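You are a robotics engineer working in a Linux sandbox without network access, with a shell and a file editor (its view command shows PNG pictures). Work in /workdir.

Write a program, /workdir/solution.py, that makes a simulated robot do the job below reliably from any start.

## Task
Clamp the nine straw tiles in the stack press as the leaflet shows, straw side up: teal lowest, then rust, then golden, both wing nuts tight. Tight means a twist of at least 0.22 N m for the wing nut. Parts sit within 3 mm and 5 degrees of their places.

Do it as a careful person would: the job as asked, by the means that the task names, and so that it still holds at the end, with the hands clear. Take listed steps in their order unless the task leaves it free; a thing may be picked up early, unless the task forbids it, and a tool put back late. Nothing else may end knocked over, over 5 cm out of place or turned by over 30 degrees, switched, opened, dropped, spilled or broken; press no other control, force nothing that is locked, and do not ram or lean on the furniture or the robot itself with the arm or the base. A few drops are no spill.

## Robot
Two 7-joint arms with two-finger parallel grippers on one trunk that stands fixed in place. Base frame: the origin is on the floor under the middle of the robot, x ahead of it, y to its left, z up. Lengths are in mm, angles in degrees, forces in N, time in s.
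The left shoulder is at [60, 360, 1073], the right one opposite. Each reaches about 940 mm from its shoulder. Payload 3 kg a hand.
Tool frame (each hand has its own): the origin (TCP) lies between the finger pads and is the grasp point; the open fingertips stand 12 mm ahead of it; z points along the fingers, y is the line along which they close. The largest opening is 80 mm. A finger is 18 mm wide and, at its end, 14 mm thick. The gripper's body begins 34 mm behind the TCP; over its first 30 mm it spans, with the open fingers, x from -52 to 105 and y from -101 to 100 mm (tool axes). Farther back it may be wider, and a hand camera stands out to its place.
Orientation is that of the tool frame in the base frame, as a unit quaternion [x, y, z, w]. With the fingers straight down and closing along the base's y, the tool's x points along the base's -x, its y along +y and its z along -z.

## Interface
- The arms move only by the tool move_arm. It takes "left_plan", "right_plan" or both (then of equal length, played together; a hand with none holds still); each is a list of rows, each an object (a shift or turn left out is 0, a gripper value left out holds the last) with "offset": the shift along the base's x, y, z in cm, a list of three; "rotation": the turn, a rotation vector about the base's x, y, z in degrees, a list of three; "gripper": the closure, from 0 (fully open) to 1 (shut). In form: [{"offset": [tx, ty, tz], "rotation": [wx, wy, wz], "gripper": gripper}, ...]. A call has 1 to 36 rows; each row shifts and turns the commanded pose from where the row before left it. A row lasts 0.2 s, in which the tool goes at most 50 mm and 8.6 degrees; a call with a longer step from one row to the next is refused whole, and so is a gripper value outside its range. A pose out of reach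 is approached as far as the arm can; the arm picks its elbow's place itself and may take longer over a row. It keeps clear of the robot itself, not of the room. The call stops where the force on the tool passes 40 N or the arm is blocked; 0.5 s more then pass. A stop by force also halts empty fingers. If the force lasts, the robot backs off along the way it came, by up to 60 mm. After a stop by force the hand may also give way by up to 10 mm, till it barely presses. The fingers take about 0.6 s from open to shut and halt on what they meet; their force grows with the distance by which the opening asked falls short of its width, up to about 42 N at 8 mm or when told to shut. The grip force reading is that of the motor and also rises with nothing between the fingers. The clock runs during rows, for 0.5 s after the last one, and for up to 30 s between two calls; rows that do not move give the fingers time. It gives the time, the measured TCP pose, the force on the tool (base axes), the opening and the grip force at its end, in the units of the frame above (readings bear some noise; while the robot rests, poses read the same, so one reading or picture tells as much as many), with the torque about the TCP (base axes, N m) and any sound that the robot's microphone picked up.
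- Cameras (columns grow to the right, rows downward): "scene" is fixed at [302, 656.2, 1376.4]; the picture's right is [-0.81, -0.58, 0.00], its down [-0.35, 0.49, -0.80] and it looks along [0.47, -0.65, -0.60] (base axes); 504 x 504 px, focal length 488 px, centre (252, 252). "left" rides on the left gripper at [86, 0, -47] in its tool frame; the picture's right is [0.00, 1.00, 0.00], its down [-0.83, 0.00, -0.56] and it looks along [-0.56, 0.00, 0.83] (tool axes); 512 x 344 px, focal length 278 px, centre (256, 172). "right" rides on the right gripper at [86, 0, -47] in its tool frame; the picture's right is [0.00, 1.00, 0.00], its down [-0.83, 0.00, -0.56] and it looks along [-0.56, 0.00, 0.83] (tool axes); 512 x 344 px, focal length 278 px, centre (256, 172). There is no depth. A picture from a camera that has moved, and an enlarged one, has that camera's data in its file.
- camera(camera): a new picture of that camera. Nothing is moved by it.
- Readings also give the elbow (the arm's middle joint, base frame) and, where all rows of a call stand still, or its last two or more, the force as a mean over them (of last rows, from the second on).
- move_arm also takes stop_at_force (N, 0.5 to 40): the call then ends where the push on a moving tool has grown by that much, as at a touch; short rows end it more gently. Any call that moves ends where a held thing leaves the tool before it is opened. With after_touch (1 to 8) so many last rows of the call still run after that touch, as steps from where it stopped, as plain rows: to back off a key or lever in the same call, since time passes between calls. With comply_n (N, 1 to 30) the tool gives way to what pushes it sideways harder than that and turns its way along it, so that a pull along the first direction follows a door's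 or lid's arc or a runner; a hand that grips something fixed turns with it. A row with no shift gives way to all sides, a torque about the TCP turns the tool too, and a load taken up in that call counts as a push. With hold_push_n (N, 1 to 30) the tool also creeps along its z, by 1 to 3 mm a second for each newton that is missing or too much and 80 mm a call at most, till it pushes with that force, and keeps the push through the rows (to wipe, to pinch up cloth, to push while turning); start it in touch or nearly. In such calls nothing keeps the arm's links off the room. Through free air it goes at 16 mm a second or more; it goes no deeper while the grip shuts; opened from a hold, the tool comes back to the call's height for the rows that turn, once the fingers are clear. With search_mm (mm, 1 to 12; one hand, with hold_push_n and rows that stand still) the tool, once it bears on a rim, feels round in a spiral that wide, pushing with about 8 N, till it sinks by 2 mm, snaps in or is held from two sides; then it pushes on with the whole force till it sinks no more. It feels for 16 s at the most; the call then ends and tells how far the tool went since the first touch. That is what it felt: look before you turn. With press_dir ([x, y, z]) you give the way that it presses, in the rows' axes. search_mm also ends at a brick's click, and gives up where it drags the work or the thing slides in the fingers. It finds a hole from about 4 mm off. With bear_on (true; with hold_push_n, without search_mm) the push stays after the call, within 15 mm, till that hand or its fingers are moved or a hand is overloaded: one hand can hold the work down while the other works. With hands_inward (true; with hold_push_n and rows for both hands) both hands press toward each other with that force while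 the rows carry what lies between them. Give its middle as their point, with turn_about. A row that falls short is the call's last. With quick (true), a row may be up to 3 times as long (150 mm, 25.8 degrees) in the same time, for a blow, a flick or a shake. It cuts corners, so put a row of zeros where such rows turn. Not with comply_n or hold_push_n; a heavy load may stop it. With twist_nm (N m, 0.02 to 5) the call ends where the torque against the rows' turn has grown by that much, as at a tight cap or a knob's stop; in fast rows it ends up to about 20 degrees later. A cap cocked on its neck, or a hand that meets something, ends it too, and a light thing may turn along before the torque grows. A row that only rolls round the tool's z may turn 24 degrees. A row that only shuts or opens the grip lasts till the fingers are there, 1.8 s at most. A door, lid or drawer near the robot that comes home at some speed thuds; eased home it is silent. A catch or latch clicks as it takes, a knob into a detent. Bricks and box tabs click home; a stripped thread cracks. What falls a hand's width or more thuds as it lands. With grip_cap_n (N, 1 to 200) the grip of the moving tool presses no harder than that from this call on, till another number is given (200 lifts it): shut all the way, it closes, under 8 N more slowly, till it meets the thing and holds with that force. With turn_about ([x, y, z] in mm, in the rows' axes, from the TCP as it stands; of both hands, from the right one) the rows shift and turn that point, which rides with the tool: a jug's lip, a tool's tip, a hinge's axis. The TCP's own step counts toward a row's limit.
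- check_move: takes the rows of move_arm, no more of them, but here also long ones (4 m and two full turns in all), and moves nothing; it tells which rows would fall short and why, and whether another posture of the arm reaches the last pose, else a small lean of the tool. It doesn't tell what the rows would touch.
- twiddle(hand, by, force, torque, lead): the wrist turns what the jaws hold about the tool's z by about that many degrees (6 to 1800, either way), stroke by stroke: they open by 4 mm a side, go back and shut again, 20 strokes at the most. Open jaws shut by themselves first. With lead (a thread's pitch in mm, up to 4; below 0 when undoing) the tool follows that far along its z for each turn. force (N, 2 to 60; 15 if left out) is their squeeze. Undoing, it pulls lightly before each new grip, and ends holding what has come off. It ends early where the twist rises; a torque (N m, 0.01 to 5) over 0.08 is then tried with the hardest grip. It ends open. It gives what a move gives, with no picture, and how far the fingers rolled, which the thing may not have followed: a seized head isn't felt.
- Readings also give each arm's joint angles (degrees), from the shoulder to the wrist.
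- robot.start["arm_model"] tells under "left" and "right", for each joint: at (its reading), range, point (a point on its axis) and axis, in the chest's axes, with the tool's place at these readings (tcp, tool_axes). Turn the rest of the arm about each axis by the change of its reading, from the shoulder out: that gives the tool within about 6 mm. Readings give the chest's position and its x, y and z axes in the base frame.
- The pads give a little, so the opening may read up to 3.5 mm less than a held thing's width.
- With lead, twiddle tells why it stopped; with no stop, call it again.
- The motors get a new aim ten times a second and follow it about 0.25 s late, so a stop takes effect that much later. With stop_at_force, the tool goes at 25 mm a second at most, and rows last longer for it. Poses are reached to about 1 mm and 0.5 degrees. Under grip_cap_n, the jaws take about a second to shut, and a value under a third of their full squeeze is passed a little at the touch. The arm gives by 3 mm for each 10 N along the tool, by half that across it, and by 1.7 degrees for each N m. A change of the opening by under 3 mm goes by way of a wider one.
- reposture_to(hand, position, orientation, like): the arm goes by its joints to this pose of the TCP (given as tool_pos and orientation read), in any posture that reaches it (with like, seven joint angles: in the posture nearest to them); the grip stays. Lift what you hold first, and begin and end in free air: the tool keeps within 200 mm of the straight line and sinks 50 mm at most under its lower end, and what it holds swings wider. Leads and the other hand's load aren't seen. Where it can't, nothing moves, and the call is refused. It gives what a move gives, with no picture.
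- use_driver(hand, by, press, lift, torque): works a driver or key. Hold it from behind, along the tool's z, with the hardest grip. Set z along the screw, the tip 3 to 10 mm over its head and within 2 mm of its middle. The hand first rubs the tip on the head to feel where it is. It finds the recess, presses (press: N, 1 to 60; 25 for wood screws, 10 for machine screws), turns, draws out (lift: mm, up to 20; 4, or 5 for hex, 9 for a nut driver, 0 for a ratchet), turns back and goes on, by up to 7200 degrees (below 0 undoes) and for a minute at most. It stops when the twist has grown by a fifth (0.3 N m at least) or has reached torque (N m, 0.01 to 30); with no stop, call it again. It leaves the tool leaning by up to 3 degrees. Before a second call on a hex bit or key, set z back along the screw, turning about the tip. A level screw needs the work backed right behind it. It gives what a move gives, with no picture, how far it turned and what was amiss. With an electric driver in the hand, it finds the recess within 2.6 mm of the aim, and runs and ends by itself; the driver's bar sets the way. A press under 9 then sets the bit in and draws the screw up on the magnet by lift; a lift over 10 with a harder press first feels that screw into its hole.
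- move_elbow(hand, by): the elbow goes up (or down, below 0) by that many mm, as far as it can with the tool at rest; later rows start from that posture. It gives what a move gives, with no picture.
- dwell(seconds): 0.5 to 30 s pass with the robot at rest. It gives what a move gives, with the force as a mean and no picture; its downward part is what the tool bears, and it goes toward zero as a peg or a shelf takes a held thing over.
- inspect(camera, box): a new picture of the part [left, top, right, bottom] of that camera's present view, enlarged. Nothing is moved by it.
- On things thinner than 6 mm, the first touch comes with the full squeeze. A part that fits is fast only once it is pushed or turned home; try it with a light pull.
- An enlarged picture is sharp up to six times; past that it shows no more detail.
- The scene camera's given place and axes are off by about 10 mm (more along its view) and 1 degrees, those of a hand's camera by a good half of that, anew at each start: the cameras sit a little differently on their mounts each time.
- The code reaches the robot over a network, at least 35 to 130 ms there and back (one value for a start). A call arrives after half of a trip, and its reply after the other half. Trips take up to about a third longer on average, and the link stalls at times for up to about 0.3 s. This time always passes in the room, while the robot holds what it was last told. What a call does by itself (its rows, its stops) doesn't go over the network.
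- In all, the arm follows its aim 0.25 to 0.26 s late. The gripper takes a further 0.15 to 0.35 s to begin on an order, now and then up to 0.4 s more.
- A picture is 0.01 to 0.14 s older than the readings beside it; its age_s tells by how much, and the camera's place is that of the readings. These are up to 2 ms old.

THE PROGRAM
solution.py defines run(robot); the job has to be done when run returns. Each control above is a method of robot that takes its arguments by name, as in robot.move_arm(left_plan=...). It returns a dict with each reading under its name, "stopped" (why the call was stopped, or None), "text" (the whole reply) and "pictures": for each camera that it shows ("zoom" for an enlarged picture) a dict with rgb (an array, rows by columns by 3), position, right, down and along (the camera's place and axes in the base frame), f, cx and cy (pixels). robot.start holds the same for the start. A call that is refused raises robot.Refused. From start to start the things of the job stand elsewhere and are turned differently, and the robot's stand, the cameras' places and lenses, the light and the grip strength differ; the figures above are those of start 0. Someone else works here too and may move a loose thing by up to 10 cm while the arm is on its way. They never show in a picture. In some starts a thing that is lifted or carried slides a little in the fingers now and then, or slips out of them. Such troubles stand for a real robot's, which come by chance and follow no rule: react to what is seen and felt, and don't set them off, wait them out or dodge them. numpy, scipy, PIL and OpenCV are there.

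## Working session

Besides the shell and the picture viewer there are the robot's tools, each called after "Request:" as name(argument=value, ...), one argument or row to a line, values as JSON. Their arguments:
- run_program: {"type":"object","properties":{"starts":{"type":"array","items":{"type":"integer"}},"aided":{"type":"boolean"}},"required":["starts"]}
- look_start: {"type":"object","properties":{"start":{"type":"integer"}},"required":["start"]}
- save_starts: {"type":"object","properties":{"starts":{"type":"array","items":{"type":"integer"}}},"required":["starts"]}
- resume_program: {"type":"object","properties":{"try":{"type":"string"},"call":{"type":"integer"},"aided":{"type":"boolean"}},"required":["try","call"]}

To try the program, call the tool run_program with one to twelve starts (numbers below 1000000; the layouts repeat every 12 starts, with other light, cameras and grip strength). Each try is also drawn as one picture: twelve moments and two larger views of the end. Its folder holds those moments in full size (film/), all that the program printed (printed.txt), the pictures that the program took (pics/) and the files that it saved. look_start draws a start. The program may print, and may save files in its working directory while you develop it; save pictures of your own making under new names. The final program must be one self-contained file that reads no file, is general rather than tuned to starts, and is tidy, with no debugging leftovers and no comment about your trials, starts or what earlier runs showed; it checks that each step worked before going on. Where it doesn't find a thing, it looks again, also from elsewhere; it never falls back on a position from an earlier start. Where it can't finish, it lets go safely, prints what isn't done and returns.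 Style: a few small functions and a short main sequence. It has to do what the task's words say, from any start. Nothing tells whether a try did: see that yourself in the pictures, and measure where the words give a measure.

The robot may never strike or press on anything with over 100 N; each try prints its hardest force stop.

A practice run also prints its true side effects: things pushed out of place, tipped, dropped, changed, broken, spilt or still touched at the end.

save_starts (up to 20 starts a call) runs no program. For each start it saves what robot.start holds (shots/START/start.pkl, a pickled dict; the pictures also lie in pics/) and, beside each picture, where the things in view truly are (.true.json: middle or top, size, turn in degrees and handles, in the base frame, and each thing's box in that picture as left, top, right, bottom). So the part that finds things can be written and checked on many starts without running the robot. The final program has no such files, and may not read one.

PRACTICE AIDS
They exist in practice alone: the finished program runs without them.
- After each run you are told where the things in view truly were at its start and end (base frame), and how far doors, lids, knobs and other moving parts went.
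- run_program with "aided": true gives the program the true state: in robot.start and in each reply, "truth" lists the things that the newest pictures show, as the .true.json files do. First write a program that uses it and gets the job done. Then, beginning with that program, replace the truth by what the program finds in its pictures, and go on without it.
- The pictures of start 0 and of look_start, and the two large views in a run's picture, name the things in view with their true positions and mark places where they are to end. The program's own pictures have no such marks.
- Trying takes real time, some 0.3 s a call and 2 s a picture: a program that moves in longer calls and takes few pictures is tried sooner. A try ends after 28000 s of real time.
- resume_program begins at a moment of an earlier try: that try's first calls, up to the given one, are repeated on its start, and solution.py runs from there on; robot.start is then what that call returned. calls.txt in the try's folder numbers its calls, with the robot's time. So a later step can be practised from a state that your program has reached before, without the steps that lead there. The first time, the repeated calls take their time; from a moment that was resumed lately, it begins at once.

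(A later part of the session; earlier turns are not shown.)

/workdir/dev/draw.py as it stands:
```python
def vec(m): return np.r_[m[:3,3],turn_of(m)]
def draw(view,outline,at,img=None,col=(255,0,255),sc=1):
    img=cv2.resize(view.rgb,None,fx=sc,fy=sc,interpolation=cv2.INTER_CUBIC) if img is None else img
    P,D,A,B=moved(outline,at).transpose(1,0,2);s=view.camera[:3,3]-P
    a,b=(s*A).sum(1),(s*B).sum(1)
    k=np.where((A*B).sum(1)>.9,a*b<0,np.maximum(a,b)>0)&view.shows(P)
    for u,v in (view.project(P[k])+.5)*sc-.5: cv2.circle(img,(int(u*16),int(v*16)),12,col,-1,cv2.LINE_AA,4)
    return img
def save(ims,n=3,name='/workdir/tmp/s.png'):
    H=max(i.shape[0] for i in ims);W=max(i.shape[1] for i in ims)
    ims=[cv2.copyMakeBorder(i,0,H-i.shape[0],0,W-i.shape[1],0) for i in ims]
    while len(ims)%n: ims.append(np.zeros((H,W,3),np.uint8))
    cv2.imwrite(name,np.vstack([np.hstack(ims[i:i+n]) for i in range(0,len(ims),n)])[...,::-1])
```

```bash
cd /workdir; cat src/60_plan.py src/70_actions.py
```

```text
# ---------------------------------------------------------------- choosing grips

OPEN_BY, SHUT = 10, 5
Way = namedtuple("Way", "cost at")  # at: the one of the part's like poses to which the grip is fitted
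Carry = namedtuple("Carry", "cost hand grip thing start end final", defaults=[True])


def best_way(hand, kind, grip, at, obstacles, tilts):
    """The cheapest way for the hand to hold a part at this place, if there is any."""
    boxes, ways = GRIPPER + fingers(grip.span + OPEN_BY), []
    for turn, tilt in product(np.arange(kind.turns) * 360 / kind.turns, tilts):
        part = at @ pose(rz=turn) @ pose(z=0.5 * kind.size[1] * np.radians(abs(tilt)), rx=tilt)
        tool = part @ grip.tool
        spare = hand.spare_reach(tool)
        room = clearance(tool, boxes, obstacles) if spare >= 0 else 0
        if room > 1.5:
            twist = abs(hand.stance(tool)[3] - hand.middle_yaw(tool))
            wallward = max(0, -apply(tool, [0, 0, -207])[1] - 420)
            cost = 40 / min(room, 10) + max(0, 12 - spare) / 2 + 3 * abs(tilt) + twist / 100 + wallward / 4
            ways.append(Way(cost, part))
    return min(ways, key=lambda way: way.cost, default=None)


def ways_at(hands, kind, at, obstacles, tilts=(0,)):
    """The best way for each hand and each numbered grip that works at this place."""
    obstacles = obstacles[(obstacles[:, 2] > at[2, 3] + 3) & (norm(obstacles[:, :2] - at[:2, 3], axis=1) < 300)]
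    ways = {(hand, number): best_way(hand, kind, grip, at, obstacles, tilts)
            for hand in hands if norm(at[:3, 3] - hand.shoulder) < 1050 for number, grip in enumerate(kind.grips)}
    return {key: way for key, way in ways.items() if way}


def cheapest(thing, starts, ends):
    """The cheapest carry with a hand and a grip that work at both ends, if there is any."""
    carries = []
    for (hand, number), start in starts.items():
        if (hand, number) in ends:
            grip, end = thing.kind.grips[number], ends[hand, number]
            carries.append(Carry(grip.cost + start.cost + end.cost, hand, grip, thing, start.at, end.at))
    return min(carries, key=lambda carry: carry.cost, default=None)


def lies_free(thing, obstacles, margin):
    return not thing.covers(obstacles, margin).any()


def free_spots(bench, thing, near):
    """Poses on the open table in front, square to the press, the nearest first."""
    obstacles, yaw = bench.obstacles(thing), yaw_of(bench.stack[0].at)
    places = level_grid((600, 800), (-360, 391), TABLE, 30).reshape(-1, 3)
    for place in sorted(places, key=lambda place: norm(place - near)):
        if lies_free(Thing(thing.kind, pose(*place, rz=yaw)), obstacles, 25):
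            yield pose(*place, rz=yaw)


def plan_carry(bench, hands, thing, ends):
    """A carry straight to the press or, if that is better, to a spot from where there is one; else None."""
    obstacles = bench.obstacles(thing)
    starts = ways_at(hands, thing.kind, thing.at, obstacles)
    direct = cheapest(thing, starts, ends)
    limit = direct.cost - 25 if direct else np.inf
    if not starts or limit < min(way.cost for way in ends.values()) + 8:
        return direct
    relays = []
    for spot in islice(free_spots(bench, thing, thing.at[:3, 3]), 80):
        there = ways_at(hands, thing.kind, spot, obstacles)
        first, second = cheapest(thing, starts, there), cheapest(thing, there, ends)
        if first and second and second.cost < limit:
            relays.append(first._replace(cost=first.cost + second.cost + 100, final=False))
        if len(relays) == 5:
            break
    return min(relays, key=lambda carry: carry.cost, default=direct)


def homeward(hand, thing):
    """The direction from a part to the hand's shoulder, as a yaw."""
    return hand.middle_yaw(thing.at) - 135 * hand.sign


def can_touch(hand, tool, obstacles):
    return (hand.spare_reach(tool) > 6 and apply(tool, corners_of(GRIPPER))[:, 2].min() > TABLE + 10
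            and clearance(tool, GRIPPER + fingers(SHUT), obstacles) > 6)


def touches(hand, thing, obstacles):
    """Poses of the tool with the fingertips on top of a part, the handiest first."""
    length, _, height = thing.kind.size
    stances = product((0, -0.2, 0.2), range(-60, 61, 10), range(10, 46, 5), range(-90, 91, 30))
    for along, turn, lean, spin in sorted(stances, key=lambda stance: np.abs(stance) @ (100, 0.5, 1, 1)):
        tool = hand_pose(0, 0, 0, homeward(hand, thing) + turn, -lean) @ pose(rz=spin)
        tips = apply(tool, corners_of(fingers(SHUT)))
        contact = tips[tips[:, 2] < tips[:, 2].min() + 0.1].mean(0)
        tool = pose(*apply(thing.at, [along * length, 0, height]) - contact) @ tool
        if can_touch(hand, tool, obstacles):
            yield tool


def plan_drag(bench, hand, thing):
    """For a part that cannot be gripped where it lies: the tool's pose on it, and a shift to a better place."""
    obstacles, drags = bench.obstacles(thing), []
    for distance, turn in product(range(20, 151, 10), range(-90, 91, 15)):
        shift = apply(pose(rz=homeward(hand, thing) + turn), [distance, 0, 0])
        met = np.any([Thing(thing.kind, pose(*part) @ thing.at).covers(obstacles, 3)
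                      for part in np.linspace(0.2 * shift, shift, 5)], 0)
        if not (obstacles[met, 2] > TABLE + 20).any():
            drags.append((distance + abs(turn) / 3 + 200 * met.any(), *shift))
    shifts = (np.array(shift) for _, *shift in sorted(drags))
    shifts = (shift for shift in shifts
              if all(ways_at([hand], thing.kind, pose(*share * shift) @ thing.at, obstacles) for share in (1, 0.6)))
    for shift, tool in product(islice(shifts, 5), islice(touches(hand, thing, obstacles), 20)):
        if all(can_touch(hand, pose(*part) @ tool, obstacles) for part in np.linspace(0.25 * shift, shift, 4)):
            return tool, shift[:2]
    raise Trouble(f"the {thing.kind.name} lies where it cannot be gripped")


def safe_spot(bench, hand):
    """A pose on the open table, near by, at which the hand can put down what it holds."""
    kind, obstacles = hand.load.kind, bench.obstacles()
    grip = Grip(0, inv(hand.load.at), hand.width)
    for spot in free_spots(bench, hand.load, hand.at[:3, 3]):
        way = best_way(hand, kind, grip, spot, obstacles, (0,))
        if way and way.cost < 8:
            return way.at
    raise Trouble(f"there is no room for the {kind.name}")


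# ---------------------------------------------------------------- handling the parts

HOVER = 45
TILTS = {BAR: (0, -2, 2, -3, 3), CAUL: (0, -2, 2, -4, 4), **{kind: (0, -3, 3, -6, 6) for kind in (*TILES, WASHER)}}


class Fitter:
    """The two hands at work on the bench."""

    def __init__(self, robot):
        self.bench = Bench()
        self.left, self.right = self.hands = Hand(robot, "left"), Hand(robot, "right")

    @property
    def base(self):
        return self.bench.stack[0].at

    def nearer_hand(self, at):
        return min(self.hands, key=lambda hand: norm(at[:3, 3] - hand.shoulder))

    def park(self, hand):
        home = hand_pose(400, 340 * hand.sign, 960)
        if gap(hand.at, home)[0] > 20:
            hand.travel(home, self.bench.obstacles())

    def go(self, hand, end):
        """Take the hand to this pose, with the other one out of its way."""
        self.park(self.right if hand is self.left else self.left)
        hand.travel(end, self.bench.obstacles())

    def calibrate(self, hand):
        """Find how the hand's camera sits on its mount, from pictures of the press taken from all round."""
        views, s = [], hand.sign
        hand.height_error = np.eye(4)
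        hand.set_width(80)
        for stance in [(640, 60 * s, 1030), (650, 40 * s, 900, 0, 20), (720, 30 * s, 930, 70 * s, -15),
                       (710, 70 * s, 930, 0, -10, 15 * s), (740, 90 * s, 910, -90 * s, 10),
                       (760, 90 * s, 920, -130 * s, -20)]:
            self.go(hand, hand_pose(*stance))
            views.append(hand.look())
        hand.mount_error, matches = find_mount_error(views, TABLE)
        for view in views:
            view.camera = view.stated @ hand.mount_error
        bases = detect(views[0], [BASE])[0]
        if matches < 60 or not bases:
            raise Trouble("the press was not found")
        at, share = fit(BASE.outline, bases[0].at, views, (3, 3, 4, 0.05, 0.05, 1), 5)
        if share < 0.7:
            raise Trouble("the pictures of the press do not agree")
        hand.height_error = pose(z=TABLE - at[2, 3])
        self.bench.start_stack(at)
        self.bench.update(views[0])
        self.survey(590, 280 * s)

    def survey(self, x, y):
        hand = self.left if y > 0 else self.right
        hand.set_width(80)
        self.go(hand, hand_pose(x, y, 1080))
        view = hand.look()
        self.bench.update(view)
        return view

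    def find(self, kind):
        """The loose parts of a kind; as long as one is missing, it is looked for."""
        side, views = 1 if kind in PLANKS else -1, []
        for x, y in [(590, 280), (590, 20), (590, -280), (700, 380), (680, 150)]:
            if self.bench.misses(kind):
                views.append(self.survey(x, y * side))
        if self.bench.misses(kind):
            self.bench.find_fallen(views, kind)
        found = [thing for thing in self.bench.loose if thing.kind is kind]
        if not found:
            raise Trouble(f"no {kind.name} was found")
        return found

    def drag(self, thing):
        """Draw a part over the table with the fingertips."""
        hand = self.nearer_hand(thing.at)
        tool, shift = plan_drag(self.bench, hand, thing)
        hand.set_width(SHUT)
        self.go(hand, pose(z=10) @ tool)
        hand.bear_down(8, np.linspace((0, 0), shift, 25), rest=8)
        hand.rise(HOVER)
        self.bench.loose.remove(thing)
        self.survey(590, np.clip(thing.at[1, 3], -280, 280))

    def approach(self, carry):
        """Hover over a loose part and measure it; gives the carry, trimmed, if the part lies about as expected."""
        hand, thing, kind, expected = carry.hand, carry.thing, carry.thing.kind, carry.thing.at
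        hand.set_width(carry.grip.span + OPEN_BY)
        self.go(hand, pose(z=HOVER) @ carry.start @ carry.grip.tool)
        view, turn = self.bench.past_others(hand.look(), thing), 200 / kind.size[0]
        if kind in (NUT, TOPPLED):
            level = TABLE + (BAR_TOP if expected[2, 3] > TABLE + BAR_TOP - 10 else 0)
            thing.kind, thing.at, share = match_nut(view, pose(*expected[:2, 3], level, rz=yaw_of(expected)))
        if thing.kind is not TOPPLED:
            spread = (5, 5, 0.7, 0.1, 0.1, turn) if tilt_of(thing.at) < 3 else (4, 4, 3, 4, min(4, turn), turn)
            thing.at, share = fit(thing.kind.outline, thing.at, [view], spread, 7)
        if share < 0.6:
            self.bench.loose.remove(thing)
            raise Trouble(f"the {kind.name} is not where it was")
        distance, angle = gap(expected, thing.at)
        if thing.kind is kind and distance < 12 and angle < 15:
            return carry._replace(start=thing.at @ inv(expected) @ carry.start)
        return None

    def take(self, carry):
        hand, grip, thing, kind = carry.hand, carry.grip, carry.thing, carry.thing.kind
        self.bench.loose.remove(thing)
        tool = carry.start @ grip.tool
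        hand.settle(pose(z=kind.size[2] + 4) @ tool, 1)
        if not hand.move(tool, 5, stop_at_force=5):
            hand.settle(tool, 0.8)
        elif gap(hand.at, tool)[0] > 3.5:
            raise Trouble("the fingers met something")
        if hand.set_width(0) or not -4.5 < hand.width - grip.span < 2:
            raise Trouble(f"the {kind.name} was missed")
        aside = (inv(tool) @ hand.at)[:3, 3]
        hand.load = Thing(kind, inv(grip.tool @ pose(x=aside[0], z=aside[2])))
        hand.rise(HOVER)
        if hand.width < 10:
            raise Trouble(f"the {kind.name} has slipped out")

    def check_load(self, hand, view):
        """See that the part has not slid in the fingers (a plank may droop); gives it as a thing in the room."""
        kind, expected = hand.load.kind, hand.at @ hand.load.at
        spread = (6, 0.5, 6, 0.3, 6 if kind in PLANKS else 1, 0.5)
        at, share = fit(kind.outline, expected, [view.past(self.bench.stack)], spread, 8)
        points = kind.outline[view.shows(apply(expected, kind.outline[:, 0])), 0]
        slide = np.median(norm(view.project(apply(at, points)) - view.project(apply(expected, points)), axis=1))
        if hand.width < 10 or share < 0.5 or (slide > 7 and kind not in PLANKS):
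            raise Trouble(f"the {kind.name} has slipped")
        if kind in PLANKS:
            hand.load.at = inv(hand.at) @ at
        return Thing(kind, hand.at @ hand.load.at)

    def release(self, hand, width=0):
        hand.set_width(max(width, hand.width + OPEN_BY))
        thing, hand.load = Thing(hand.load.kind, hand.at @ hand.load.at), None
        hand.rise(HOVER)
        return thing

    def set_down(self, hand, at):
        self.go(hand, pose(z=12) @ at @ inv(hand.load.at))
        hand.bear_down(2, rest=8)
        thing = self.release(hand)
        self.bench.loose.append(Thing(thing.kind, pose(*thing.at[:2, 3], at[2, 3], rz=yaw_of(thing.at))))

    def put_right(self, thing):
        """Stand a toppled nut up; lay any other stray part on the open table."""
        ways = ways_at(self.hands, thing.kind, thing.at, self.bench.obstacles(thing), TILTS.get(thing.kind, (0,)))
        carry = cheapest(thing, ways, ways)
        if carry is None:
            self.drag(thing)
        elif carry := self.approach(carry):
            self.take(carry)
            if thing.kind is TOPPLED:
                self.stand_up(carry.hand)
            else:
                self.set_down(carry.hand, safe_spot(self.bench, carry.hand))

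    def stand_up(self, hand):
        """Set the held nut upright on the pressure bar, where the hand has room to lie level."""
        hand.load = Thing(NUT, hand.load.at @ NEARLY_UPRIGHT)
        spot = self.base @ pose(35 * hand.sign, 0, BAR_TOP, rz=180 + 20 * hand.sign)
        above = hand_pose(*spot[:2, 3], 940, hand.stance(spot @ inv(hand.load.at))[3])
        self.go(hand, above)
        self.set_down(hand, spot)
        self.go(hand, above)

    def fetch(self, kind, ends):
        """Take a part of this kind in a grip that suits one of the ends; gives that carry."""
        if not ends:
            raise Trouble(f"the place for the {kind.name} cannot be reached")
        for _ in range(10):
            things = self.strays() or self.find(kind)
            if self.strays():
                self.put_right(self.strays()[0])
                continue
            carries = filter(None, (plan_carry(self.bench, self.hands, thing, ends) for thing in things))
            carry = min(carries, key=lambda carry: carry.cost, default=None)
            if carry and carry.final and kind in PLANKS:
                self.preview(carry)
            if carry is None:
                self.drag(things[0])
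            elif carry := self.approach(carry):
                self.take(carry)
                if carry.final:
                    return carry
                self.set_down(carry.hand, carry.end)
        raise Trouble(f"no {kind.name} could be taken")

    def strays(self):
        return [thing for thing in self.bench.loose if thing.kind is TOPPLED or not thing.lies_flat()]

    def preview(self, carry):
        """Measure the press from where the hand will hold a plank, since that will hide it."""
        self.go(carry.hand, pose(z=TABLE + STUD_TIP + 14 - carry.end[2, 3]) @ carry.end @ carry.grip.tool)
        self.bench.measure_stack(carry.hand.look())

    def aim(self, hand, place):
        """Hold the part just over its pocket or stud; gives the tool's pose with the part at its place."""
        kind = hand.load.kind
        entry = BEAD + 3 if kind in TILES else STUD_TIP + 4 - place[2, 3]
        self.go(hand, pose(z=max(HOVER, entry + 10)) @ self.base @ place @ inv(hand.load.at))
        view = hand.look()
        held = self.check_load(hand, view)
        if kind not in PLANKS:
            self.bench.measure_stack(view.past([held]))
        tool = self.base @ place @ inv(hand.load.at)
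        if hand.spare_reach(tool) < -3 or clearance(tool, GRIPPER, self.bench.obstacles()) == 0:
            raise Trouble(f"the {kind.name} sits badly in the fingers")
        hand.settle(pose(z=entry) @ tool, point=hand.load.at[:3, 3])
        return tool

    def lower(self, hand, tool):
        """Bring the held part down into its place; tells whether it got there."""
        def short():
            return (hand.at @ hand.load.at - tool @ hand.load.at)[2, 3]

        if hand.load.kind in PLANKS:
            for _ in range(4):
                if short() > 2.5:
                    hand.wriggle_down()
                    hand.move(pose(z=-short() - 2) @ hand.at, 3, stop_at_force=8)
        elif not (hand.seat() if hand.load.kind in TILES else hand.feel_in()):
            return False
        return short() < 2.5

    def put(self, hand, place):
        for _ in range(3):
            if self.lower(hand, self.aim(hand, place)):
                return
        raise Trouble(f"the {hand.load.kind.name} does not go down")

    def check_placed(self, hand, thing):
        """See that the part lies at its place; if not, it counts as loose again."""
        view = hand.look()
        self.bench.stack.append(thing)
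        self.bench.measure_stack(view)
        at, share = fit(thing.kind.outline, thing.at, [self.bench.past_others(view, thing)], (4, 4, 0.3, 1, 1, 5), 7)
        distance, angle = gap(thing.at, at)
        if share < 0.5 or distance > 3.5 or (angle > 4 and thing.kind is not WASHER):
            self.bench.stack.remove(thing)
            self.bench.loose.append(Thing(thing.kind, pose(*at[:3, 3], rz=yaw_of(at))))
            raise Trouble(f"the {thing.kind.name} does not lie right")

    def add(self, kind, x, z):
        """Put one part on the stack, x along the press and z above the table."""
        base = self.base
        carry = self.fetch(kind, ways_at(self.hands, kind, base @ pose(x, 0, z), self.bench.obstacles(), TILTS[kind]))
        hand = carry.hand
        self.put(hand, inv(base) @ carry.end)
        self.release(hand)
        self.check_placed(hand, Thing(kind, self.base @ pose(x, 0, z)))

    def recover(self):
        """After trouble: free the hands and look at the table anew."""
        for hand in self.hands:
            if hand.at[0, 3] > 500:
                if hand.load and hand.width > 10:
                    self.set_down(hand, safe_spot(self.bench, hand))
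                hand.load = None
                hand.set_width(max(hand.width, 30) + OPEN_BY)
                hand.rise(HOVER)
                self.survey(590, np.clip(hand.at[1, 3], -280, 280))

    def let_go(self):
        """Lay down whatever is held where it is, and take the hands clear."""
        for hand in self.hands:
            with suppress(Trouble, hand.robot.Refused):
                if hand.load:
                    hand.move(pose(z=TABLE - hand.at[2, 3]) @ hand.at, 10, stop_at_force=4)
                    self.release(hand)
                hand.set_width(max(hand.width, 50))
                self.park(hand)
```

```bash
cd /workdir; for s in 12 13 15; do echo == $s; grep -n "carry wing" runs/021_start$s/dev.txt | head -3; done; awk '/carry wing/{f=1} f' runs/021_start13/dev.txt | grep -v "^ *[0-9.]* *fit\|travel\|settle" | cut -c1-215 | sed 's/ q \[.*\] el \[[^]]*\]//' | head -50
```

```text
== 12
478: 880.3 carry wing nut left 4 [627.    1.5 755.3 -81.7  -0.    0. ] [779.6 102.5 864.   67.8  -0.   -0. ]
569:1106.1 carry wing nut right 4 [632.1 -31.  755.4  65.7   0.    0. ] [ 773.7 -118.   863.8  151.2    0.    -0. ]
== 13
529: 984.7 carry wing nut left 4 [629.1 -15.6 755.6 -56.6   0.    0. ] [760.2 107.3 864.   67.7  -0.   -0. ]
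== 15
660:1225.2 carry wing nut left 4 [ 621.6  -47.2  755.3 -114.6    0.     0. ] [796.4  67.3 864.3  20.8   0.    0. ]
750:1449.5 carry wing nut right 4 [631.2 -30.5 755.5  56.5   0.    0. ] [ 759.2 -149.1  863.8  149.3    0.    -0. ]
 984.7 carry wing nut left 4 [629.1 -15.6 755.6 -56.6   0.    0. ] [760.2 107.3 864.   67.7  -0.   -0. ]
 994.1 l take.move 8 {'stop_at_force': 5} [629.3 -15.5 755.7 -56.7  -0.1   0.1] w 26.6 F [ 0.   0.2 -0.1] M [0.01, 0.03, 0.0] 
 995.9 l take.set_width 4  [629.3 -15.5 755.6 -56.7  -0.1   0.1] w 15.9 F [ 0.1 -0.1 -0.1] M [-0.04, 0.05, -0.01] 
 997.8 l take.rise 6  [629.4 -15.5 802.1 -56.7  -0.1   0.1] w 15.9 F [-0.2  0.1 -0. ] M [0.03, 0.01, -0.01] 
1003.7 l aim.go 24  [759.1 107.7 906.6  67.6   0.2  -0. ] w 15.9 F [ 0.   0.1 -0. ] M [0.0, -0.02, -0.02] 
1016.1 l feel_in.bear_down 5 {'hold_push_n': 4, 'press_dir': [0, 0, -1], 'search_mm': 4} [759.9 107.9 863.7  67.2   0.1  -0.1] w 15.9 F [-0.4 -0.1  3.3] M [-0.03, -0.01, -0.01] q [ 39  52 -27  74  25  58  74] el [ 3
1016.1 short wing nut -0.3 True
1020.1 l start.roll 17 {'hold_push_n': 4} [ 759.1  105.4  863.1 -113.3    0.3   -0.2] w 16.0 F [-1.3 -4.2  3.3] M [0.04, 0.06, -0.01] 
1021.9 l start.move 6  [ 759.1  105.4  863.1 -113.3    0.5   -0.1] w 15.9 F [-3.1 -3.7 -0.6] M [0.0, 0.0, -0.03] 
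1023.7 l aim.go 31  [ 760.8  106.8  889.5 -113.3    0.3   -0.3] w 0.1 F [-0.2  0.2 -0.5] M [0.02, -0.03, -0.03] stopped in row 4 (left hand): the held thing left t
1023.7 TROUBLE the left hand did not get where it should (stopped in row 4 (left hand): the held thing left the tool; the commanded pose is now the measured one)
1025.5 l recover.set_width 4  [ 760.8  106.8  889.5 -113.3    0.3   -0.3] w 40.1 F [-0.2  0.1 -0.1] M [0.01, 0.01, -0.02] 
1027.3 l recover.rise 6  [ 761.4  107.6  933.7 -113.3    0.3   -0.3] w 40.1 F [0.2 0.3 0. ] M [-0.01, 0.0, -0.01] 
1029.1 l survey.set_width 4  [ 761.4  107.5  933.6 -113.3    0.3   -0.3] w 80.0 F [ 0.1 -0.   0.2] M [-0.03, -0.04, 0.01] 
1034.3 l survey.go 22  [ 590.   105.5 1081.3    0.1    0.1    0. ] w 80.0 F [-0.1 -0.2  0. ] M [0.04, 0.01, 0.0] 
1035.5 l survey.go 3  [ 590.5  108.7 1078.9    0.1    0.1    0. ] w 80.0 F [-0.2 -0.3 -0.1] M [0.0, 0.01, 0.0] 
1041.8 r survey.set_width 4  [ 400.  -339.8  959.6    0.2   -0.     0.2] w 79.4 F [-0.1  0.1  0.2] M [0.01, -0.02, 0.02] 
1050.2 r survey.go 13  [ 592.  -282.  1080.4    0.2   -0.     0.2] w 79.4 F [ 0.5 -0.2  0.8] M [-0.01, 0.04, -0.02] 
1051.4 r survey.go 3  [ 588.8 -279.5 1080.5    0.2   -0.     0.2] w 79.4 F [-0.1  0.1  0. ] M [-0.01, 0.04, 0.01] 
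1056.8 r survey.set_width 4  [ 588.8 -279.5 1080.5    0.2   -0.     0.2] w 79.4 F [ 0.1  0.1 -0. ] M [-0.01, -0.03, 0.0] 
1060.3 r survey.go 14  [ 586.3  -20.3 1079.2   -0.1    0.1   -0.3] w 79.4 F [-0.3  0.5  0. ] M [0.02, 0.01, 0.01] 
1061.5 r survey.go 3  [ 589.8  -20.7 1081.5   -0.1    0.1   -0.3] w 79.4 F [ 0.5  0.1 -0.2] M [-0.01, 0.01, 0.02] 
1066.8 l survey.set_width 4  [399.8 338.5 959.6   0.1   0.1   0. ] w 80.0 F [-0.2  0.1 -0.1] M [0.03, 0.01, 0.06] 
1075.8 l survey.go 13  [ 589.4  279.6 1080.     0.    -0.1   -0. ] w 80.0 F [ 0.2 -0.1  0.1] M [0.01, 0.02, 0.0] 
1081.0 r survey.set_width 4  [ 399.2 -339.7  959.5    0.    -0.2   -0.2] w 79.4 F [0.  0.2 0.1] M [0.02, 0.0, 0.02] 
1088.2 r survey.go 16  [ 698.8 -381.8 1080.4   -0.    -0.1    0.1] w 79.4 F [0.3 0.1 0.4] M [-0.01, 0.0, 0.0] 
1089.4 r survey.go 3  [ 699.5 -379.6 1081.    -0.    -0.1    0.2] w 79.4 F [ 0.  -0.  -0.1] M [-0.04, 0.03, 0.0] 
1094.1 r survey.set_width 4  [ 699.5 -379.5 1081.1   -0.    -0.1    0.1] w 79.4 F [-0.1  0.2  0.1] M [-0.01, 0.02, 0.01] 
1097.3 r survey.go 13  [ 680.  -148.1 1078.2   -0.1    0.2   -0.1] w 79.4 F [0.3 0.4 0. ] M [0.0, 0.02, -0.01] 
1098.6 r survey.go 3  [ 680.5 -150.4 1080.5   -0.1    0.2   -0.1] w 79.4 F [ 0.1 -0.1  0.2] M [0.03, 0.0, 0.01] 
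1098.6 FALLEN? wing nut 77
1098.6 put right wing nut [708.1  43.5 835.   -8.    8.9  80.2]
1130.7 SLOW 19 approach.set_width
1130.7 l approach.set_width 4  [401.2 340.2 959.7   0.   -0.   -0. ] w 27.8 F [-0.1  0.  -0.1] M [-0.02, 0.02, 0.02] 
1139.5 l approach.go 20  [707.4  45.4 894.8 -77.   10.2   4. ] w 27.8 F [ 0.4 -0.4  0.2] M [0.04, 0.03, -0.02] 
1139.5   match 156 toppled wing nut [ 728.7   52.2  834.    -0.    -0.  -113.6] 0.46
1139.5 TROUBLE the wing nut is not where it was
1142.5 l recover.set_width 4  [707.4  45.4 895.  -76.8  10.3   3.9] w 40.3 F [ 0.1 -0.   0. ] M [-0.01, -0.01, -0.02] 
1144.3 l recover.rise 6  [707.1  45.5 939.9 -76.8  10.3   3.9] w 40.3 F [-0.  -0.2 -0.2] M [-0.02, -0.01, 0.01] 
1146.3 l survey.set_width 4  [707.1  45.5 939.9 -76.8  10.3   3.9] w 79.9 F [ 0.1 -0.1  0.1] M [-0.04, 0.0, 0.0] 
1150.5 l survey.go 17  [ 591.2   46.3 1078.2   -0.1   -0.3    0.1] w 79.9 F [-0.3  0.2  0.4] M [0.0, 0.0, 0.0] 
1155.8 r survey.set_width 4  [ 399.6 -340.8  960.5   -0.1    0.     0.1] w 79.4 F [-0.1 -0.  -0.1] M [0.0, 0.03, -0.02] 
1163.4 r survey.go 13  [ 589.1 -280.  1083.3   -0.1    0.     0.1] w 79.4 F [0.3 0.  0.3] M [0.02, -0.01, 0.0] 
1164.6 r survey.go 3  [ 589.7 -279.3 1078.7   -0.1    0.     0.1] w 79.4 F [-0.2  0.1 -0.2] M [-0.03, 0.0, 0.02] 
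1169.8 r survey.set_width 4  [ 589.7 -279.3 1078.8   -0.1    0.     0.1] w 79.4 F [-0.1  0.   0.2] M [0.01, -0.02, 0.0] 
1173.3 r survey.go 14  [ 590.6  -19.1 1079.2   -0.1    0.     0.1] w 79.4 F [0.2 0.6 0.5] M [-0.01, -0.02, 0.01] 
1178.6 l survey.set_width 4  [399.9 341.5 961.3   0.3   0.2  -0.1] w 79.9 F [ 0.1  0.1 -0.1] M [-0.01, 0.0, -0.01] 
1188.7 l survey.go 13  [ 589.3  276.8 1077.1   -0.1    0.1   -0.1] w 79.9 F [ 0.7 -0.4  0.3] M [0.02, 0.0, -0.04] 
1189.9 l survey.go 3  [ 590.   279.9 1080.9   -0.1    0.1   -0.1] w 79.9 F [0.2 0.  0.2] M [0.01, -0.02, 0.0] 
1194.9 r survey.set_width 4  [ 399.5 -341.   959.4    0.1    0.1    0. ] w 79.4 F [ 0. -0.  0.] M [0.02, 0.0, 0.04] 
```

```bash
cd /workdir; for s in 12 13 15 16 17 18; do echo == $s; grep "start\.\(roll\|move\)\|feel_in" runs/021_start$s/dev.txt | tail -n +3 | sed 's/ q \[[^]]*\] el \[[^]]*\]//; s/{[^}]*}//' | cut -c1-150 | head -9; done
```

```text
== 12
 859.9 r feel_in.bear_down 5  [ 771.9 -116.   846.1   57.9   -0.2    0.1] w 21.6 F [0.  0.2 2.2] M [-0.01, 0.01, -0.03] stopped in row 5 (right hand):
 909.8 l feel_in.bear_down 5  [780.4 102.7 864.2  66.9  -0.1  -0.1] w 16.5 F [-0.7  0.2  3.4] M [-0.03, -0.03, -0.03] stopped in row 5 (left hand): it
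 913.9 l start.roll 17  [ 780.7  103.4  863.8 -113.3   -0.1   -0.1] w 16.5 F [1.2 1.6 3. ] M [0.08, 0.02, 0.02] 
 915.7 l start.move 6  [ 780.7  103.4  863.8 -113.3   -0.1   -0.1] w 16.5 F [ 1.2  0.1 -2.1] M [-0.01, 0.02, -0.06] 
 917.0 l start.move 3  [ 780.7  103.4  863.8 -113.3   -0.1   -0.1] w 16.5 F [-0.3 -0.1 -0.6] M [-0.01, 0.02, -0.02] 
1132.8 r feel_in.bear_down 5  [ 772.  -116.6  863.5  151.2   -0.1    0.4] w 15.9 F [ 0.2 -0.8  2.5] M [0.0, 0.0, -0.01] stopped in row 5 (right hand):
1136.8 r start.roll 17  [ 772.2 -116.5  862.9  -29.    -0.1    0.4] w 15.9 F [-0.8  0.1  3.6] M [0.01, 0.06, 0.03] 
1138.6 r start.move 6  [ 772.2 -116.6  862.9  -29.1   -0.1    0.3] w 15.9 F [ 4.4  2.8 -1.9] M [0.0, -0.01, 0.0] 
1139.9 r start.move 3  [ 772.2 -116.6  862.9  -29.1   -0.1    0.3] w 15.9 F [ 4.2  2.8 -1.2] M [-0.01, -0.01, 0.03] 
== 13
 965.1 r feel_in.bear_down 5  [ 787.1 -110.   846.5   67.2   -0.1    0.2] w 22.6 F [-0.2  0.4  2.4] M [-0.02, 0.01, -0.01] stopped in row 5 (right han
1016.1 l feel_in.bear_down 5  [759.9 107.9 863.7  67.2   0.1  -0.1] w 15.9 F [-0.4 -0.1  3.3] M [-0.03, -0.01, -0.01] stopped in row 5 (left hand): it
1020.1 l start.roll 17  [ 759.1  105.4  863.1 -113.3    0.3   -0.2] w 16.0 F [-1.3 -4.2  3.3] M [0.04, 0.06, -0.01] 
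1021.9 l start.move 6  [ 759.1  105.4  863.1 -113.3    0.5   -0.1] w 15.9 F [-3.1 -3.7 -0.6] M [0.0, 0.0, -0.03] 
== 15
1203.8 r feel_in.bear_down 5  [ 757.8 -148.   846.3   50.2    0.1   -0.2] w 23.2 F [0.1 1.4 2.4] M [-0.04, 0.01, 0.02] stopped in row 5 (right hand): 
1253.8 l feel_in.bear_down 5  [797.3  68.7 863.6  21.   -0.2   0.4] w 16.2 F [0.2 0.7 2.9] M [0.05, -0.01, 0.03] stopped in row 5 (left hand): it sank
1257.8 l start.roll 17  [ 796.5   68.1  863.  -159.1   -0.2    0.3] w 16.2 F [-6.7  2.4  4.2] M [-0.02, -0.02, -0.01] 
1259.7 l start.move 6  [ 796.5   68.1  863.1 -159.2    0.1    0.4] w 16.2 F [-5.   1.3 -1.5] M [-0.01, -0.01, 0.05] 
1261.0 l start.move 3  [ 796.5   68.1  863.1 -159.2    0.1    0.4] w 16.2 F [-5.8  1.6 -0.2] M [-0.01, 0.0, 0.05] 
1477.0 SLOW 15 feel_in.bear_down
1477.0 r feel_in.bear_down 5  [ 758.3 -148.1  862.5  149.5   -0.1   -0.1] w 16.1 F [-0.4  1.   2.7] M [0.01, -0.06, 0.0] stopped in row 5 (right hand)
1481.1 r start.roll 17  [ 758.4 -148.2  861.8  -30.7    0.1   -0. ] w 16.1 F [-1.3 -0.2  3.3] M [0.02, 0.05, -0.04] 
1482.9 r start.move 6  [ 758.4 -148.2  861.8  -30.9    0.1   -0. ] w 16.1 F [0.7 0.1 0.2] M [0.0, -0.03, -0.04] 
== 16
 930.0 r feel_in.bear_down 5  [ 825.8 -134.2  848.7   46.7    9.9   -0.1] w 21.1 F [-1.1 -0.4  1.5] M [0.0, 0.02, -0.01] stopped in row 5 (right hand)
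 968.7 l feel_in.bear_down 5  [763.4  77.5 863.2  20.8  -0.1  -0. ] w 15.7 F [-0.3 -0.1  2.5] M [0.01, -0.04, 0.01] stopped in row 5 (left hand): it s
 972.6 l start.roll 17  [ 762.1   76.9  862.5 -159.6   -0.1    0.1] w 15.7 F [-8.   0.8  3.7] M [0.02, -0.01, -0.02] 
 974.4 l start.move 6  [ 762.2   76.9  862.5 -159.4   -0.     0.2] w 15.7 F [-8.3  1.5 -0.4] M [-0.02, -0.01, -0.02] 
== 17
1331.9 SLOW 16 feel_in.bear_down
1331.9 r feel_in.bear_down 5  [ 766.  -121.7  846.9   52.3   -0.    -0. ] w 21.3 F [ 0.2 -0.3  2.5] M [0.0, 0.04, 0.01] stopped in row 5 (right hand):
1372.6 l feel_in.bear_down 5  [795.7  94.5 863.5  67.6  -0.1   0.1] w 16.0 F [-1.2 -0.2  2.9] M [0.0, 0.01, -0.01] stopped in row 5 (left hand): it sa
1376.6 l start.roll 17  [ 795.8   94.7  863.  -112.8   -0.2    0. ] w 16.0 F [-0.9  0.3  4.2] M [0.0, 0.03, -0.01] 
1378.4 l start.move 6  [ 795.8   94.7  863.  -112.4   -0.2    0. ] w 16.0 F [ 1.1 -0.8 -4. ] M [-0.05, -0.02, -0.04] 
1379.7 l start.move 3  [ 795.8   94.7  863.  -112.4   -0.2    0. ] w 16.0 F [-0.5  0.  -3.4] M [0.01, -0.02, 0.0] 
1587.0 r feel_in.bear_down 5  [ 764.4 -122.8  861.9  150.8   -0.3    0.3] w 16.3 F [ 0.3 -0.7  2.6] M [0.0, -0.02, -0.02] stopped in row 5 (right hand
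1591.0 r start.roll 17  [ 765.5 -123.5  861.2  -29.4   -0.2    0.1] w 16.3 F [ 1.2 -1.2  3.7] M [-0.02, 0.02, -0.06] 
1592.8 r start.move 6  [ 765.5 -123.5  861.2  -29.5   -0.2    0.1] w 16.3 F [ 3.6 -0.5 -0.3] M [0.01, 0.02, 0.04] 
== 18
 954.6 l feel_in.bear_down 5  [750.4  81.7 865.6  65.7  -0.1  -0.5] w 16.1 F [-0.7  1.   0.6] M [-0.01, 0.0, 0.0] stopped in row 4 (left hand): the fo
 965.6 l feel_in.bear_down 5  [751.3  81.5 863.4  65.6   0.3   0. ] w 16.1 F [-1.1  0.5  3.1] M [0.0, 0.03, -0.01] stopped in row 5 (left hand): it sa
 969.7 l start.roll 17  [ 751.1   81.7  862.8 -114.7    0.3    0. ] w 16.1 F [-1.5  0.9  3.4] M [0.01, 0.01, -0.01] 
 971.5 l start.move 6  [ 751.1   81.7  862.8 -114.4    0.4   -0. ] w 16.1 F [-2.6  0.1 -1. ] M [0.01, -0.04, -0.04] 
```

```bash
cd /workdir; grep "TWIST\|NUT\|SOUND" runs/021_start12/dev.txt | cut -c1-100; tail -5 runs/021_start12/printed.txt; ls runs/021_start12 | grep -v "^fit\|^state"
```

```text
1054.9 NUT left yaw -90 level 103.8 w 16.1
1285.3 NUT right yaw -90 level 102.9 w 15.6
1314.0 NUT left yaw -90 level 103.2 w 16.4
1345.2 NUT right yaw -48 level 102.4 w 16.1
1372.5 NUT left yaw -34 level 102.8 w 16.0
1395.0 NUT right yaw -49 level 102.4 w 15.6
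1467.7 TWIST left 0.22
1467.7 NUT left yaw -87 level 102.6 w 16.3
1507.0 TWIST right 0.08
1526.5 TWIST right 0.11
1532.3 TWIST right 0.13
1543.1 TWIST right 0.15
1549.0 TWIST right 0.14
1556.0 TWIST right 0.16
1560.8 TWIST right 0.14
1565.4 TWIST right 0.16
1570.0 TWIST right 0.15
1575.8 TWIST right 0.16
1580.5 TWIST right 0.17
1585.1 TWIST right 0.14
1589.7 TWIST right 0.16
1594.2 TWIST right 0.19
1598.8 TWIST right 0.17
1603.5 TWIST right 0.17
1608.1 TWIST right 0.18
1612.7 TWIST right 0.15
1629.5 TWIST right 0.17
1634.0 TWIST right 0.20
1634.0 NUT right yaw 56 level 102.1 w 16.5
1665.0 TWIST left 0.39
1665.0 NUT left yaw 84 level 102.5 w 16.9
1696.7 TWIST right 0.23
1718.7 TWIST right 0.28
1724.5 TWIST right 0.24
1730.4 TWIST right 0.24
1736.2 TWIST right 0.43
1736.2 NUT right yaw 18 level 102.0 w 16.4
1763.3 TWIST left 0.53
1763.3 NUT left yaw 84 level 102.5 w 17.2
1789.0 TWIST right 0.43
1789.0 NUT right yaw 17 level 102.0 w 16.8
The nine tiles are in the press, and both wing nuts are tight.
calls.txt
dev.txt
film
film.png
pics
printed.txt
solution.py
```

```bash
cd /workdir; sed 's/ q \[[^]]*\] el \[[^]]*\]//; s/{[^}]*}//; s/ M \[[^]]*\]//' runs/021_start14/dev.txt | grep -v "calibrate\.\(go\|set\)\|survey" | cut -c1-170 | head -70
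```

```text
   4.5 r park.travel 12  [ 398.8 -338.6  962.5   -0.    -0.    -0. ] w 80.1 F [-0.3 -0.3 -0.3] 
   5.7 r park.travel 3  [ 400.5 -340.2  958.8   -0.    -0.    -0. ] w 80.1 F [-0.1 -0.2  0.1] 
  30.2   fit 1 calibrate. change [0.1, -0.23, -0.22, -0.03, 0.03, -0.02] share 0.93 at [769.4 -12.7 738.6  -0.1   0.   81.9]
  71.2 l park.travel 13  [398.4 344.6 959.4  -0.1  -0.   -0.2] w 80.2 F [-0.2  0.1 -0.3] 
  72.4 l park.travel 3  [399.6 339.2 960.3  -0.1  -0.   -0.2] w 80.2 F [ 0.4 -0.1  0.4] 
  97.2   fit 2 calibrate. change [-0.2, 0.52, 0.49, -0.03, 0.06, -0.09] share 0.93 at [769.7 -12.1 740.7  -0.1   0.   82.1]
 122.8 STEP 22 0
 136.6 r approach.set_width 4  [ 588.8 -281.  1080.3    0.1    0.2   -0.1] w 58.2 F [ 0.   0.2 -0. ] 
 140.8 r approach.go 18  [ 749.6 -273.7  803.2   85.   -30.4   -0.2] w 58.2 F [ 0.4 -0.4  0.3] 
 140.8   fit 3 approach. change [-3.42, 3.42, -0.08, 0.0, 0.0, 1.2] share 0.45 at [ 744.3 -286.9  739.6    0.     0.    -3.7]
 140.8 TROUBLE the teal tile is not where it was
 142.9 r recover.set_width 4  [ 749.6 -273.7  803.2   85.   -30.4   -0.2] w 68.1 F [-0.  -0.1 -0. ] 
 144.7 r recover.rise 6  [ 750.1 -273.8  847.    85.   -30.4   -0.2] w 68.1 F [-0.1 -0.1 -0. ] 
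 150.8 STEP 22 0
 166.2 r approach.set_width 4  [ 590.8 -273.2 1082.4    0.1    0.3    0.1] w 58.0 F [-0.1 -0.1 -0.1] 
 170.5 r approach.go 18  [ 711.  -317.7  802.2   85.2  -30.     0.1] w 58.0 F [0.3 0.  0.1] 
 170.5   fit 4 approach. change [-0.28, 0.4, -0.97, 0.0, 0.0, 0.35] share 0.94 at [ 709.4 -331.9  738.8    0.     0.    -4.3]
 170.5 carry teal tile right 18 [ 710.6 -315.9  757.2   85.7  -30.    -0. ] [755.5  -0.4 780.4 172.1 -30.   -0. ]
 172.1 r take.settle 4  [ 710.6 -315.3  770.5   85.7  -30.     0.2] w 58.0 F [-0.1  0.1 -0.6] 
 173.8 r take.move 5  [ 709.8 -314.7  757.9   85.5  -29.9    0.1] w 58.0 F [ 0.1 -0.2  0.3] 
 175.0 r take.settle 3  [ 710.5 -315.4  757.4   85.5  -29.9    0.1] w 58.0 F [-0.1 -0.3 -0. ] 
 176.8 r take.set_width 4  [ 710.5 -315.4  757.4   85.5  -29.9    0.1] w 47.3 F [ 0.1 -0.  -0.2] 
 178.7 r take.rise 6  [ 711.  -315.2  801.5   85.5  -29.9    0.1] w 47.3 F [ 0.1 -0.1 -0.4] 
 183.7 r aim.go 20  [755.3  -3.  911.2 172.1 -30.1  -0.1] w 47.3 F [0.1 0.5 0. ] 
 185.6 r aim.go 6  [755.4   0.6 825.6 172.4 -30.   -0.1] w 47.3 F [ 0.3  0.3 -0.9] 
 185.6   fit 5 check_load. change [-6.49, -0.05, -0.78, 0.01, -1.06, -0.14] share 0.61 at [778.2  -2.4 806.2   1.6   0.  172.2]
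 185.6 TROUBLE the teal tile has slipped
 191.1 r set_down.go 20  [ 724.3 -283.6  909.3   82.3  -30.1   -0.3] w 47.3 F [ 0.1 -0.8 -0.2] 
 193.3 r set_down.go 8  [ 723.  -284.8  771.4   82.   -30.1    0.2] w 47.3 F [ 0.   0.1 -0.6] 
 195.9 r set_down.bear_down 10  [ 723.3 -285.   762.4   82.   -30.1    0.2] w 47.3 F [ 0.2  0.  -0.3] 
 197.8 r release.set_width 4  [ 723.3 -284.9  762.4   82.   -30.1    0.2] w 57.5 F [-0.   0.1 -0. ] 
 199.6 r release.rise 6  [ 723.5 -284.7  808.3   82.   -30.1    0.2] w 57.5 F [ 0.3 -0.7  0.3] 
 201.4 r recover.set_width 4  [ 723.5 -284.7  808.3   82.   -30.1    0.2] w 67.1 F [-0.2 -0.3 -0. ] 
 203.2 r recover.rise 6  [ 722.9 -284.7  852.5   82.   -30.1    0.2] w 67.1 F [-0.1 -0.   0. ] 
 210.6 STEP 22 0
 225.0 r approach.set_width 4  [ 589.9 -280.3 1080.1   -0.1    0.1   -0.1] w 57.9 F [-0.  -0.   0.1] 
 229.3 r approach.go 18  [ 717.8 -321.6  805.2   82.2   24.9    0.4] w 57.9 F [ 0.6  0.1 -0.1] 
 229.3   fit 6 approach. change [1.2, -0.04, -0.75, -0.02, 0.02, -0.18] share 0.96 at [ 721.3 -300.7  738.9   -0.     0.    82.1]
 229.3 carry teal tile right 18 [ 718.5 -320.5  757.1   82.1   25.     0. ] [751.5   0.2 780.2  -7.9  25.   -0. ]
 231.0 r take.settle 4  [ 718.7 -318.8  770.8   82.    24.7   -0.1] w 57.9 F [ 0.5 -0.  -0.5] 
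 232.2 r take.settle 3  [ 718.8 -320.2  770.7   82.    24.7   -0.1] w 57.9 F [0.1 0.3 0. ] 
 233.8 r take.move 5  [ 717.9 -321.1  756.7   82.    25.3   -0.2] w 57.9 F [0.2 0.2 0.4] 
 235.1 r take.settle 3  [ 718.  -319.7  756.9   81.9   25.3   -0.1] w 57.9 F [-0.1  0.2  0.1] 
 236.3 r take.settle 3  [ 718.  -320.6  756.8   82.    25.3   -0. ] w 57.9 F [-0.1 -0.2  0.1] 
 238.1 r take.set_width 4  [ 718.  -320.5  756.8   82.    25.3   -0. ] w 47.1 F [0.  0.1 0. ] 
 240.0 r take.rise 6  [ 718.7 -322.3  803.2   82.4   25.2   -0. ] w 47.1 F [-0.4  0.   0.2] 
 246.1 r aim.go 20  [750.3   1.2 909.5  -8.2  25.   -0.3] w 47.1 F [ 0.5  0.4 -0.2] 
 247.9 r aim.go 6  [753.6  -0.9 824.   -8.   25.1   0.3] w 47.1 F [ 0.3  0.1 -0.5] 
 249.2 r aim.go 3  [750.4   1.  824.6  -8.   25.    0.3] w 47.1 F [-0.1  0.1 -0. ] 
 249.2   fit 7 check_load. change [-2.33, -0.07, -2.58, 0.12, 0.52, -0.06] share 0.49 at [768.   -1.7 804.2  -0.1   0.5  -8.2]
 249.2 TROUBLE the teal tile has slipped
 254.6 r set_down.go 20  [ 717.  -320.5  908.4   82.2   25.1   -0.2] w 47.1 F [-0.1 -0.4 -0.2] 
 256.8 r set_down.go 8  [ 716.5 -319.5  769.7   82.2   25.1   -0.2] w 47.1 F [ 0.2 -0.1 -0.8] 
 259.4 r set_down.bear_down 10  [ 716.9 -319.6  762.2   82.2   25.1   -0.2] w 47.1 F [ 0.2  0.  -0.2] 
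 261.2 r release.set_width 4  [ 716.8 -319.6  762.2   82.2   25.1   -0.2] w 57.4 F [-0.1  0.   0.1] 
 263.1 r release.rise 6  [ 718.  -319.4  807.8   82.2   25.1   -0.2] w 57.4 F [-0.2  0.1  0. ] 
 264.7 r recover.set_width 4  [ 718.  -319.4  807.7   82.2   25.1   -0.2] w 67.4 F [-0.2  0.1 -0.2] 
 266.5 r recover.rise 6  [ 716.9 -318.2  852.3   82.2   25.1   -0.2] w 67.4 F [-0.2 -0.1  0.1] 
 275.0 STEP 22 0
 290.7 r approach.set_width 4  [ 590.6 -278.8 1080.3    0.1   -0.2    0.2] w 58.1 F [0.1 0.1 0. ] 
 295.0 r approach.go 18  [ 716.7 -321.1  801.9   82.3   25.     0.2] w 58.1 F [ 0.4  0.4 -0.1] 
 295.0   fit 8 approach. change [1.16, 0.14, -0.58, -0.02, -0.0, -0.15] share 0.84 at [ 719.4 -299.6  739.2   -0.    -0.    82.2]
 295.0 carry teal tile right 18 [ 716.7 -319.4  757.3   82.2   25.     0. ] [751.5   0.2 780.2  -7.9  25.   -0. ]
 296.6 r take.settle 4  [ 717.3 -319.8  772.    82.    24.8   -0.4] w 58.1 F [ 0.4 -0.  -0.1] 
 298.3 r take.move 5  [ 716.3 -319.   757.1   82.2   25.2    0.1] w 58.1 F [ 0.  -0.5 -0.1] 
 300.1 r take.set_width 4  [ 716.3 -318.9  757.1   82.2   25.2    0.1] w 47.2 F [-0.1 -0.1 -0.1] 
 301.9 r take.rise 6  [ 716.3 -319.1  802.4   82.2   25.2    0.1] w 47.2 F [0.  0.3 0. ] 
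 307.0 r aim.go 20  [751.9   0.2 910.2  -7.9  24.9  -0.1] w 47.2 F [ 0.1  0.5 -0.5] 
 308.8 r aim.go 6  [751.1   2.2 825.3  -7.8  24.9  -0.1] w 47.2 F [ 0.  -0.3 -0.4] 
 310.1 r aim.go 3  [752.1   0.  824.3  -7.8  24.9  -0.1] w 47.2 F [ 0.1 -0.1 -0.1] 
```

```bash
cd /workdir; cat tmp/sheet.py; cat tmp/common.py; cd runs/021_start14; python3 ../../tmp/sheet.py /workdir/tmp/s.png 2 0.7 fit002.jpg fit003.jpg fit004.jpg fit005.jpg fit006.jpg fit007.jpg; ls pics | head -30
```

```text
import sys,glob,numpy as np,cv2
# sheet.py out ncol scale files...
out,n,sc=sys.argv[1],int(sys.argv[2]),float(sys.argv[3]); fs=sys.argv[4:]
ims=[]
for f in fs:
    im=cv2.imread(f); im=cv2.resize(im,None,fx=sc,fy=sc,interpolation=cv2.INTER_AREA)
    cv2.putText(im,f.split('/')[-1][:-4],(3,12),0,.4,(0,255,255),1); ims.append(im)
H=max(i.shape[0] for i in ims);W=max(i.shape[1] for i in ims)
ims=[cv2.copyMakeBorder(i,0,H-i.shape[0],0,W-i.shape[1],0) for i in ims]
while len(ims)%n: ims.append(np.zeros((H,W,3),np.uint8))
cv2.imwrite(out,np.vstack([np.hstack(ims[i:i+n]) for i in range(0,len(ims),n)]))
import glob,pickle,json,sys,time
for f in sorted(glob.glob('/workdir/src/[0-9]*.py')): exec(compile(open(f).read(),f,'exec'))
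np.set_printoptions(precision=2,suppress=True,linewidth=170)
def toolof(r,h):
    m=np.eye(4);m[:3,:3]=Rotation.from_quat(r[h+'_orientation']).as_matrix();m[:3,3]=r[h+'_tool_pos'];return m
def mkview(p,tool,width,err):
    v=View(p,[(tool,box+[[-2],[2]]) for box in fingers(width+2)]);v.camera=v.stated@err;return v
def load6(i,h,err=np.eye(4),pre='v'):
    return [mkview(p,toolof(r,h),r[h+'_width'],err) for t,hh,r,p in pickle.load(open(f'/workdir/runs/006_start{i}/log.pkl','rb')) if p is not None and hh==h and t.startswith(pre)]
def truth(i):
    T={}
    for c in ('scene','left','right'):
        for t in json.load(open(f'/workdir/shots/{i}/pics/000_{c}.true.json'))['things']: T[(t['name'],tuple(t['centre']))]=t
    for t in pickle.load(open(f'/workdir/runs/006_start{i}/truth.pkl','rb')): T[(t['name'],tuple(t['centre']))]=t
    return list(T.values())
exec(open('/workdir/dev/draw.py').read())
class FakeRobot:
    def __init__(s,i): s.start=pickle.load(open(f'/workdir/shots/{i}/start.pkl','rb'))
def loadfit(f):
    o,g,vs,sp,re,at,sh,who=pickle.load(open(f,'rb'));views=[]
    for rgb,ff,c,cam,bl in vs:
        v=View.__new__(View);v.rgb,v.f,v.centre,v.camera,v.blockers=rgb,ff,c,cam,bl;v.shades=np.log(rgb.astype(np.float32)+40);views.append(v)
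    return o,g,views,sp,re,at,sh,who
def load_bench(f):
    K={k.name:k for k in (BASE,TOPPLED,*LOOSE)};T=lambda ts:[Thing(K[n],a) for n,a in ts];b=Bench()
    s,l,b.clutter,b.leaflet,hs=pickle.load(open(f,'rb'));b.stack,b.loose=T(s),T(l);return b
000_left.json
000_left.png
000_right.json
000_right.png
000_scene.json
000_scene.png
006_left.json
006_left.png
010_left.json
010_left.png
014_left.json
014_left.png
017_left.json
017_left.png
019_left.json
019_left.png
022_left.json
022_left.png
028_left.json
028_left.png
035_right.json
035_right.png
038_right.json
038_right.png
041_right.json
041_right.png
043_right.json
043_right.png
046_right.json
046_right.png
```

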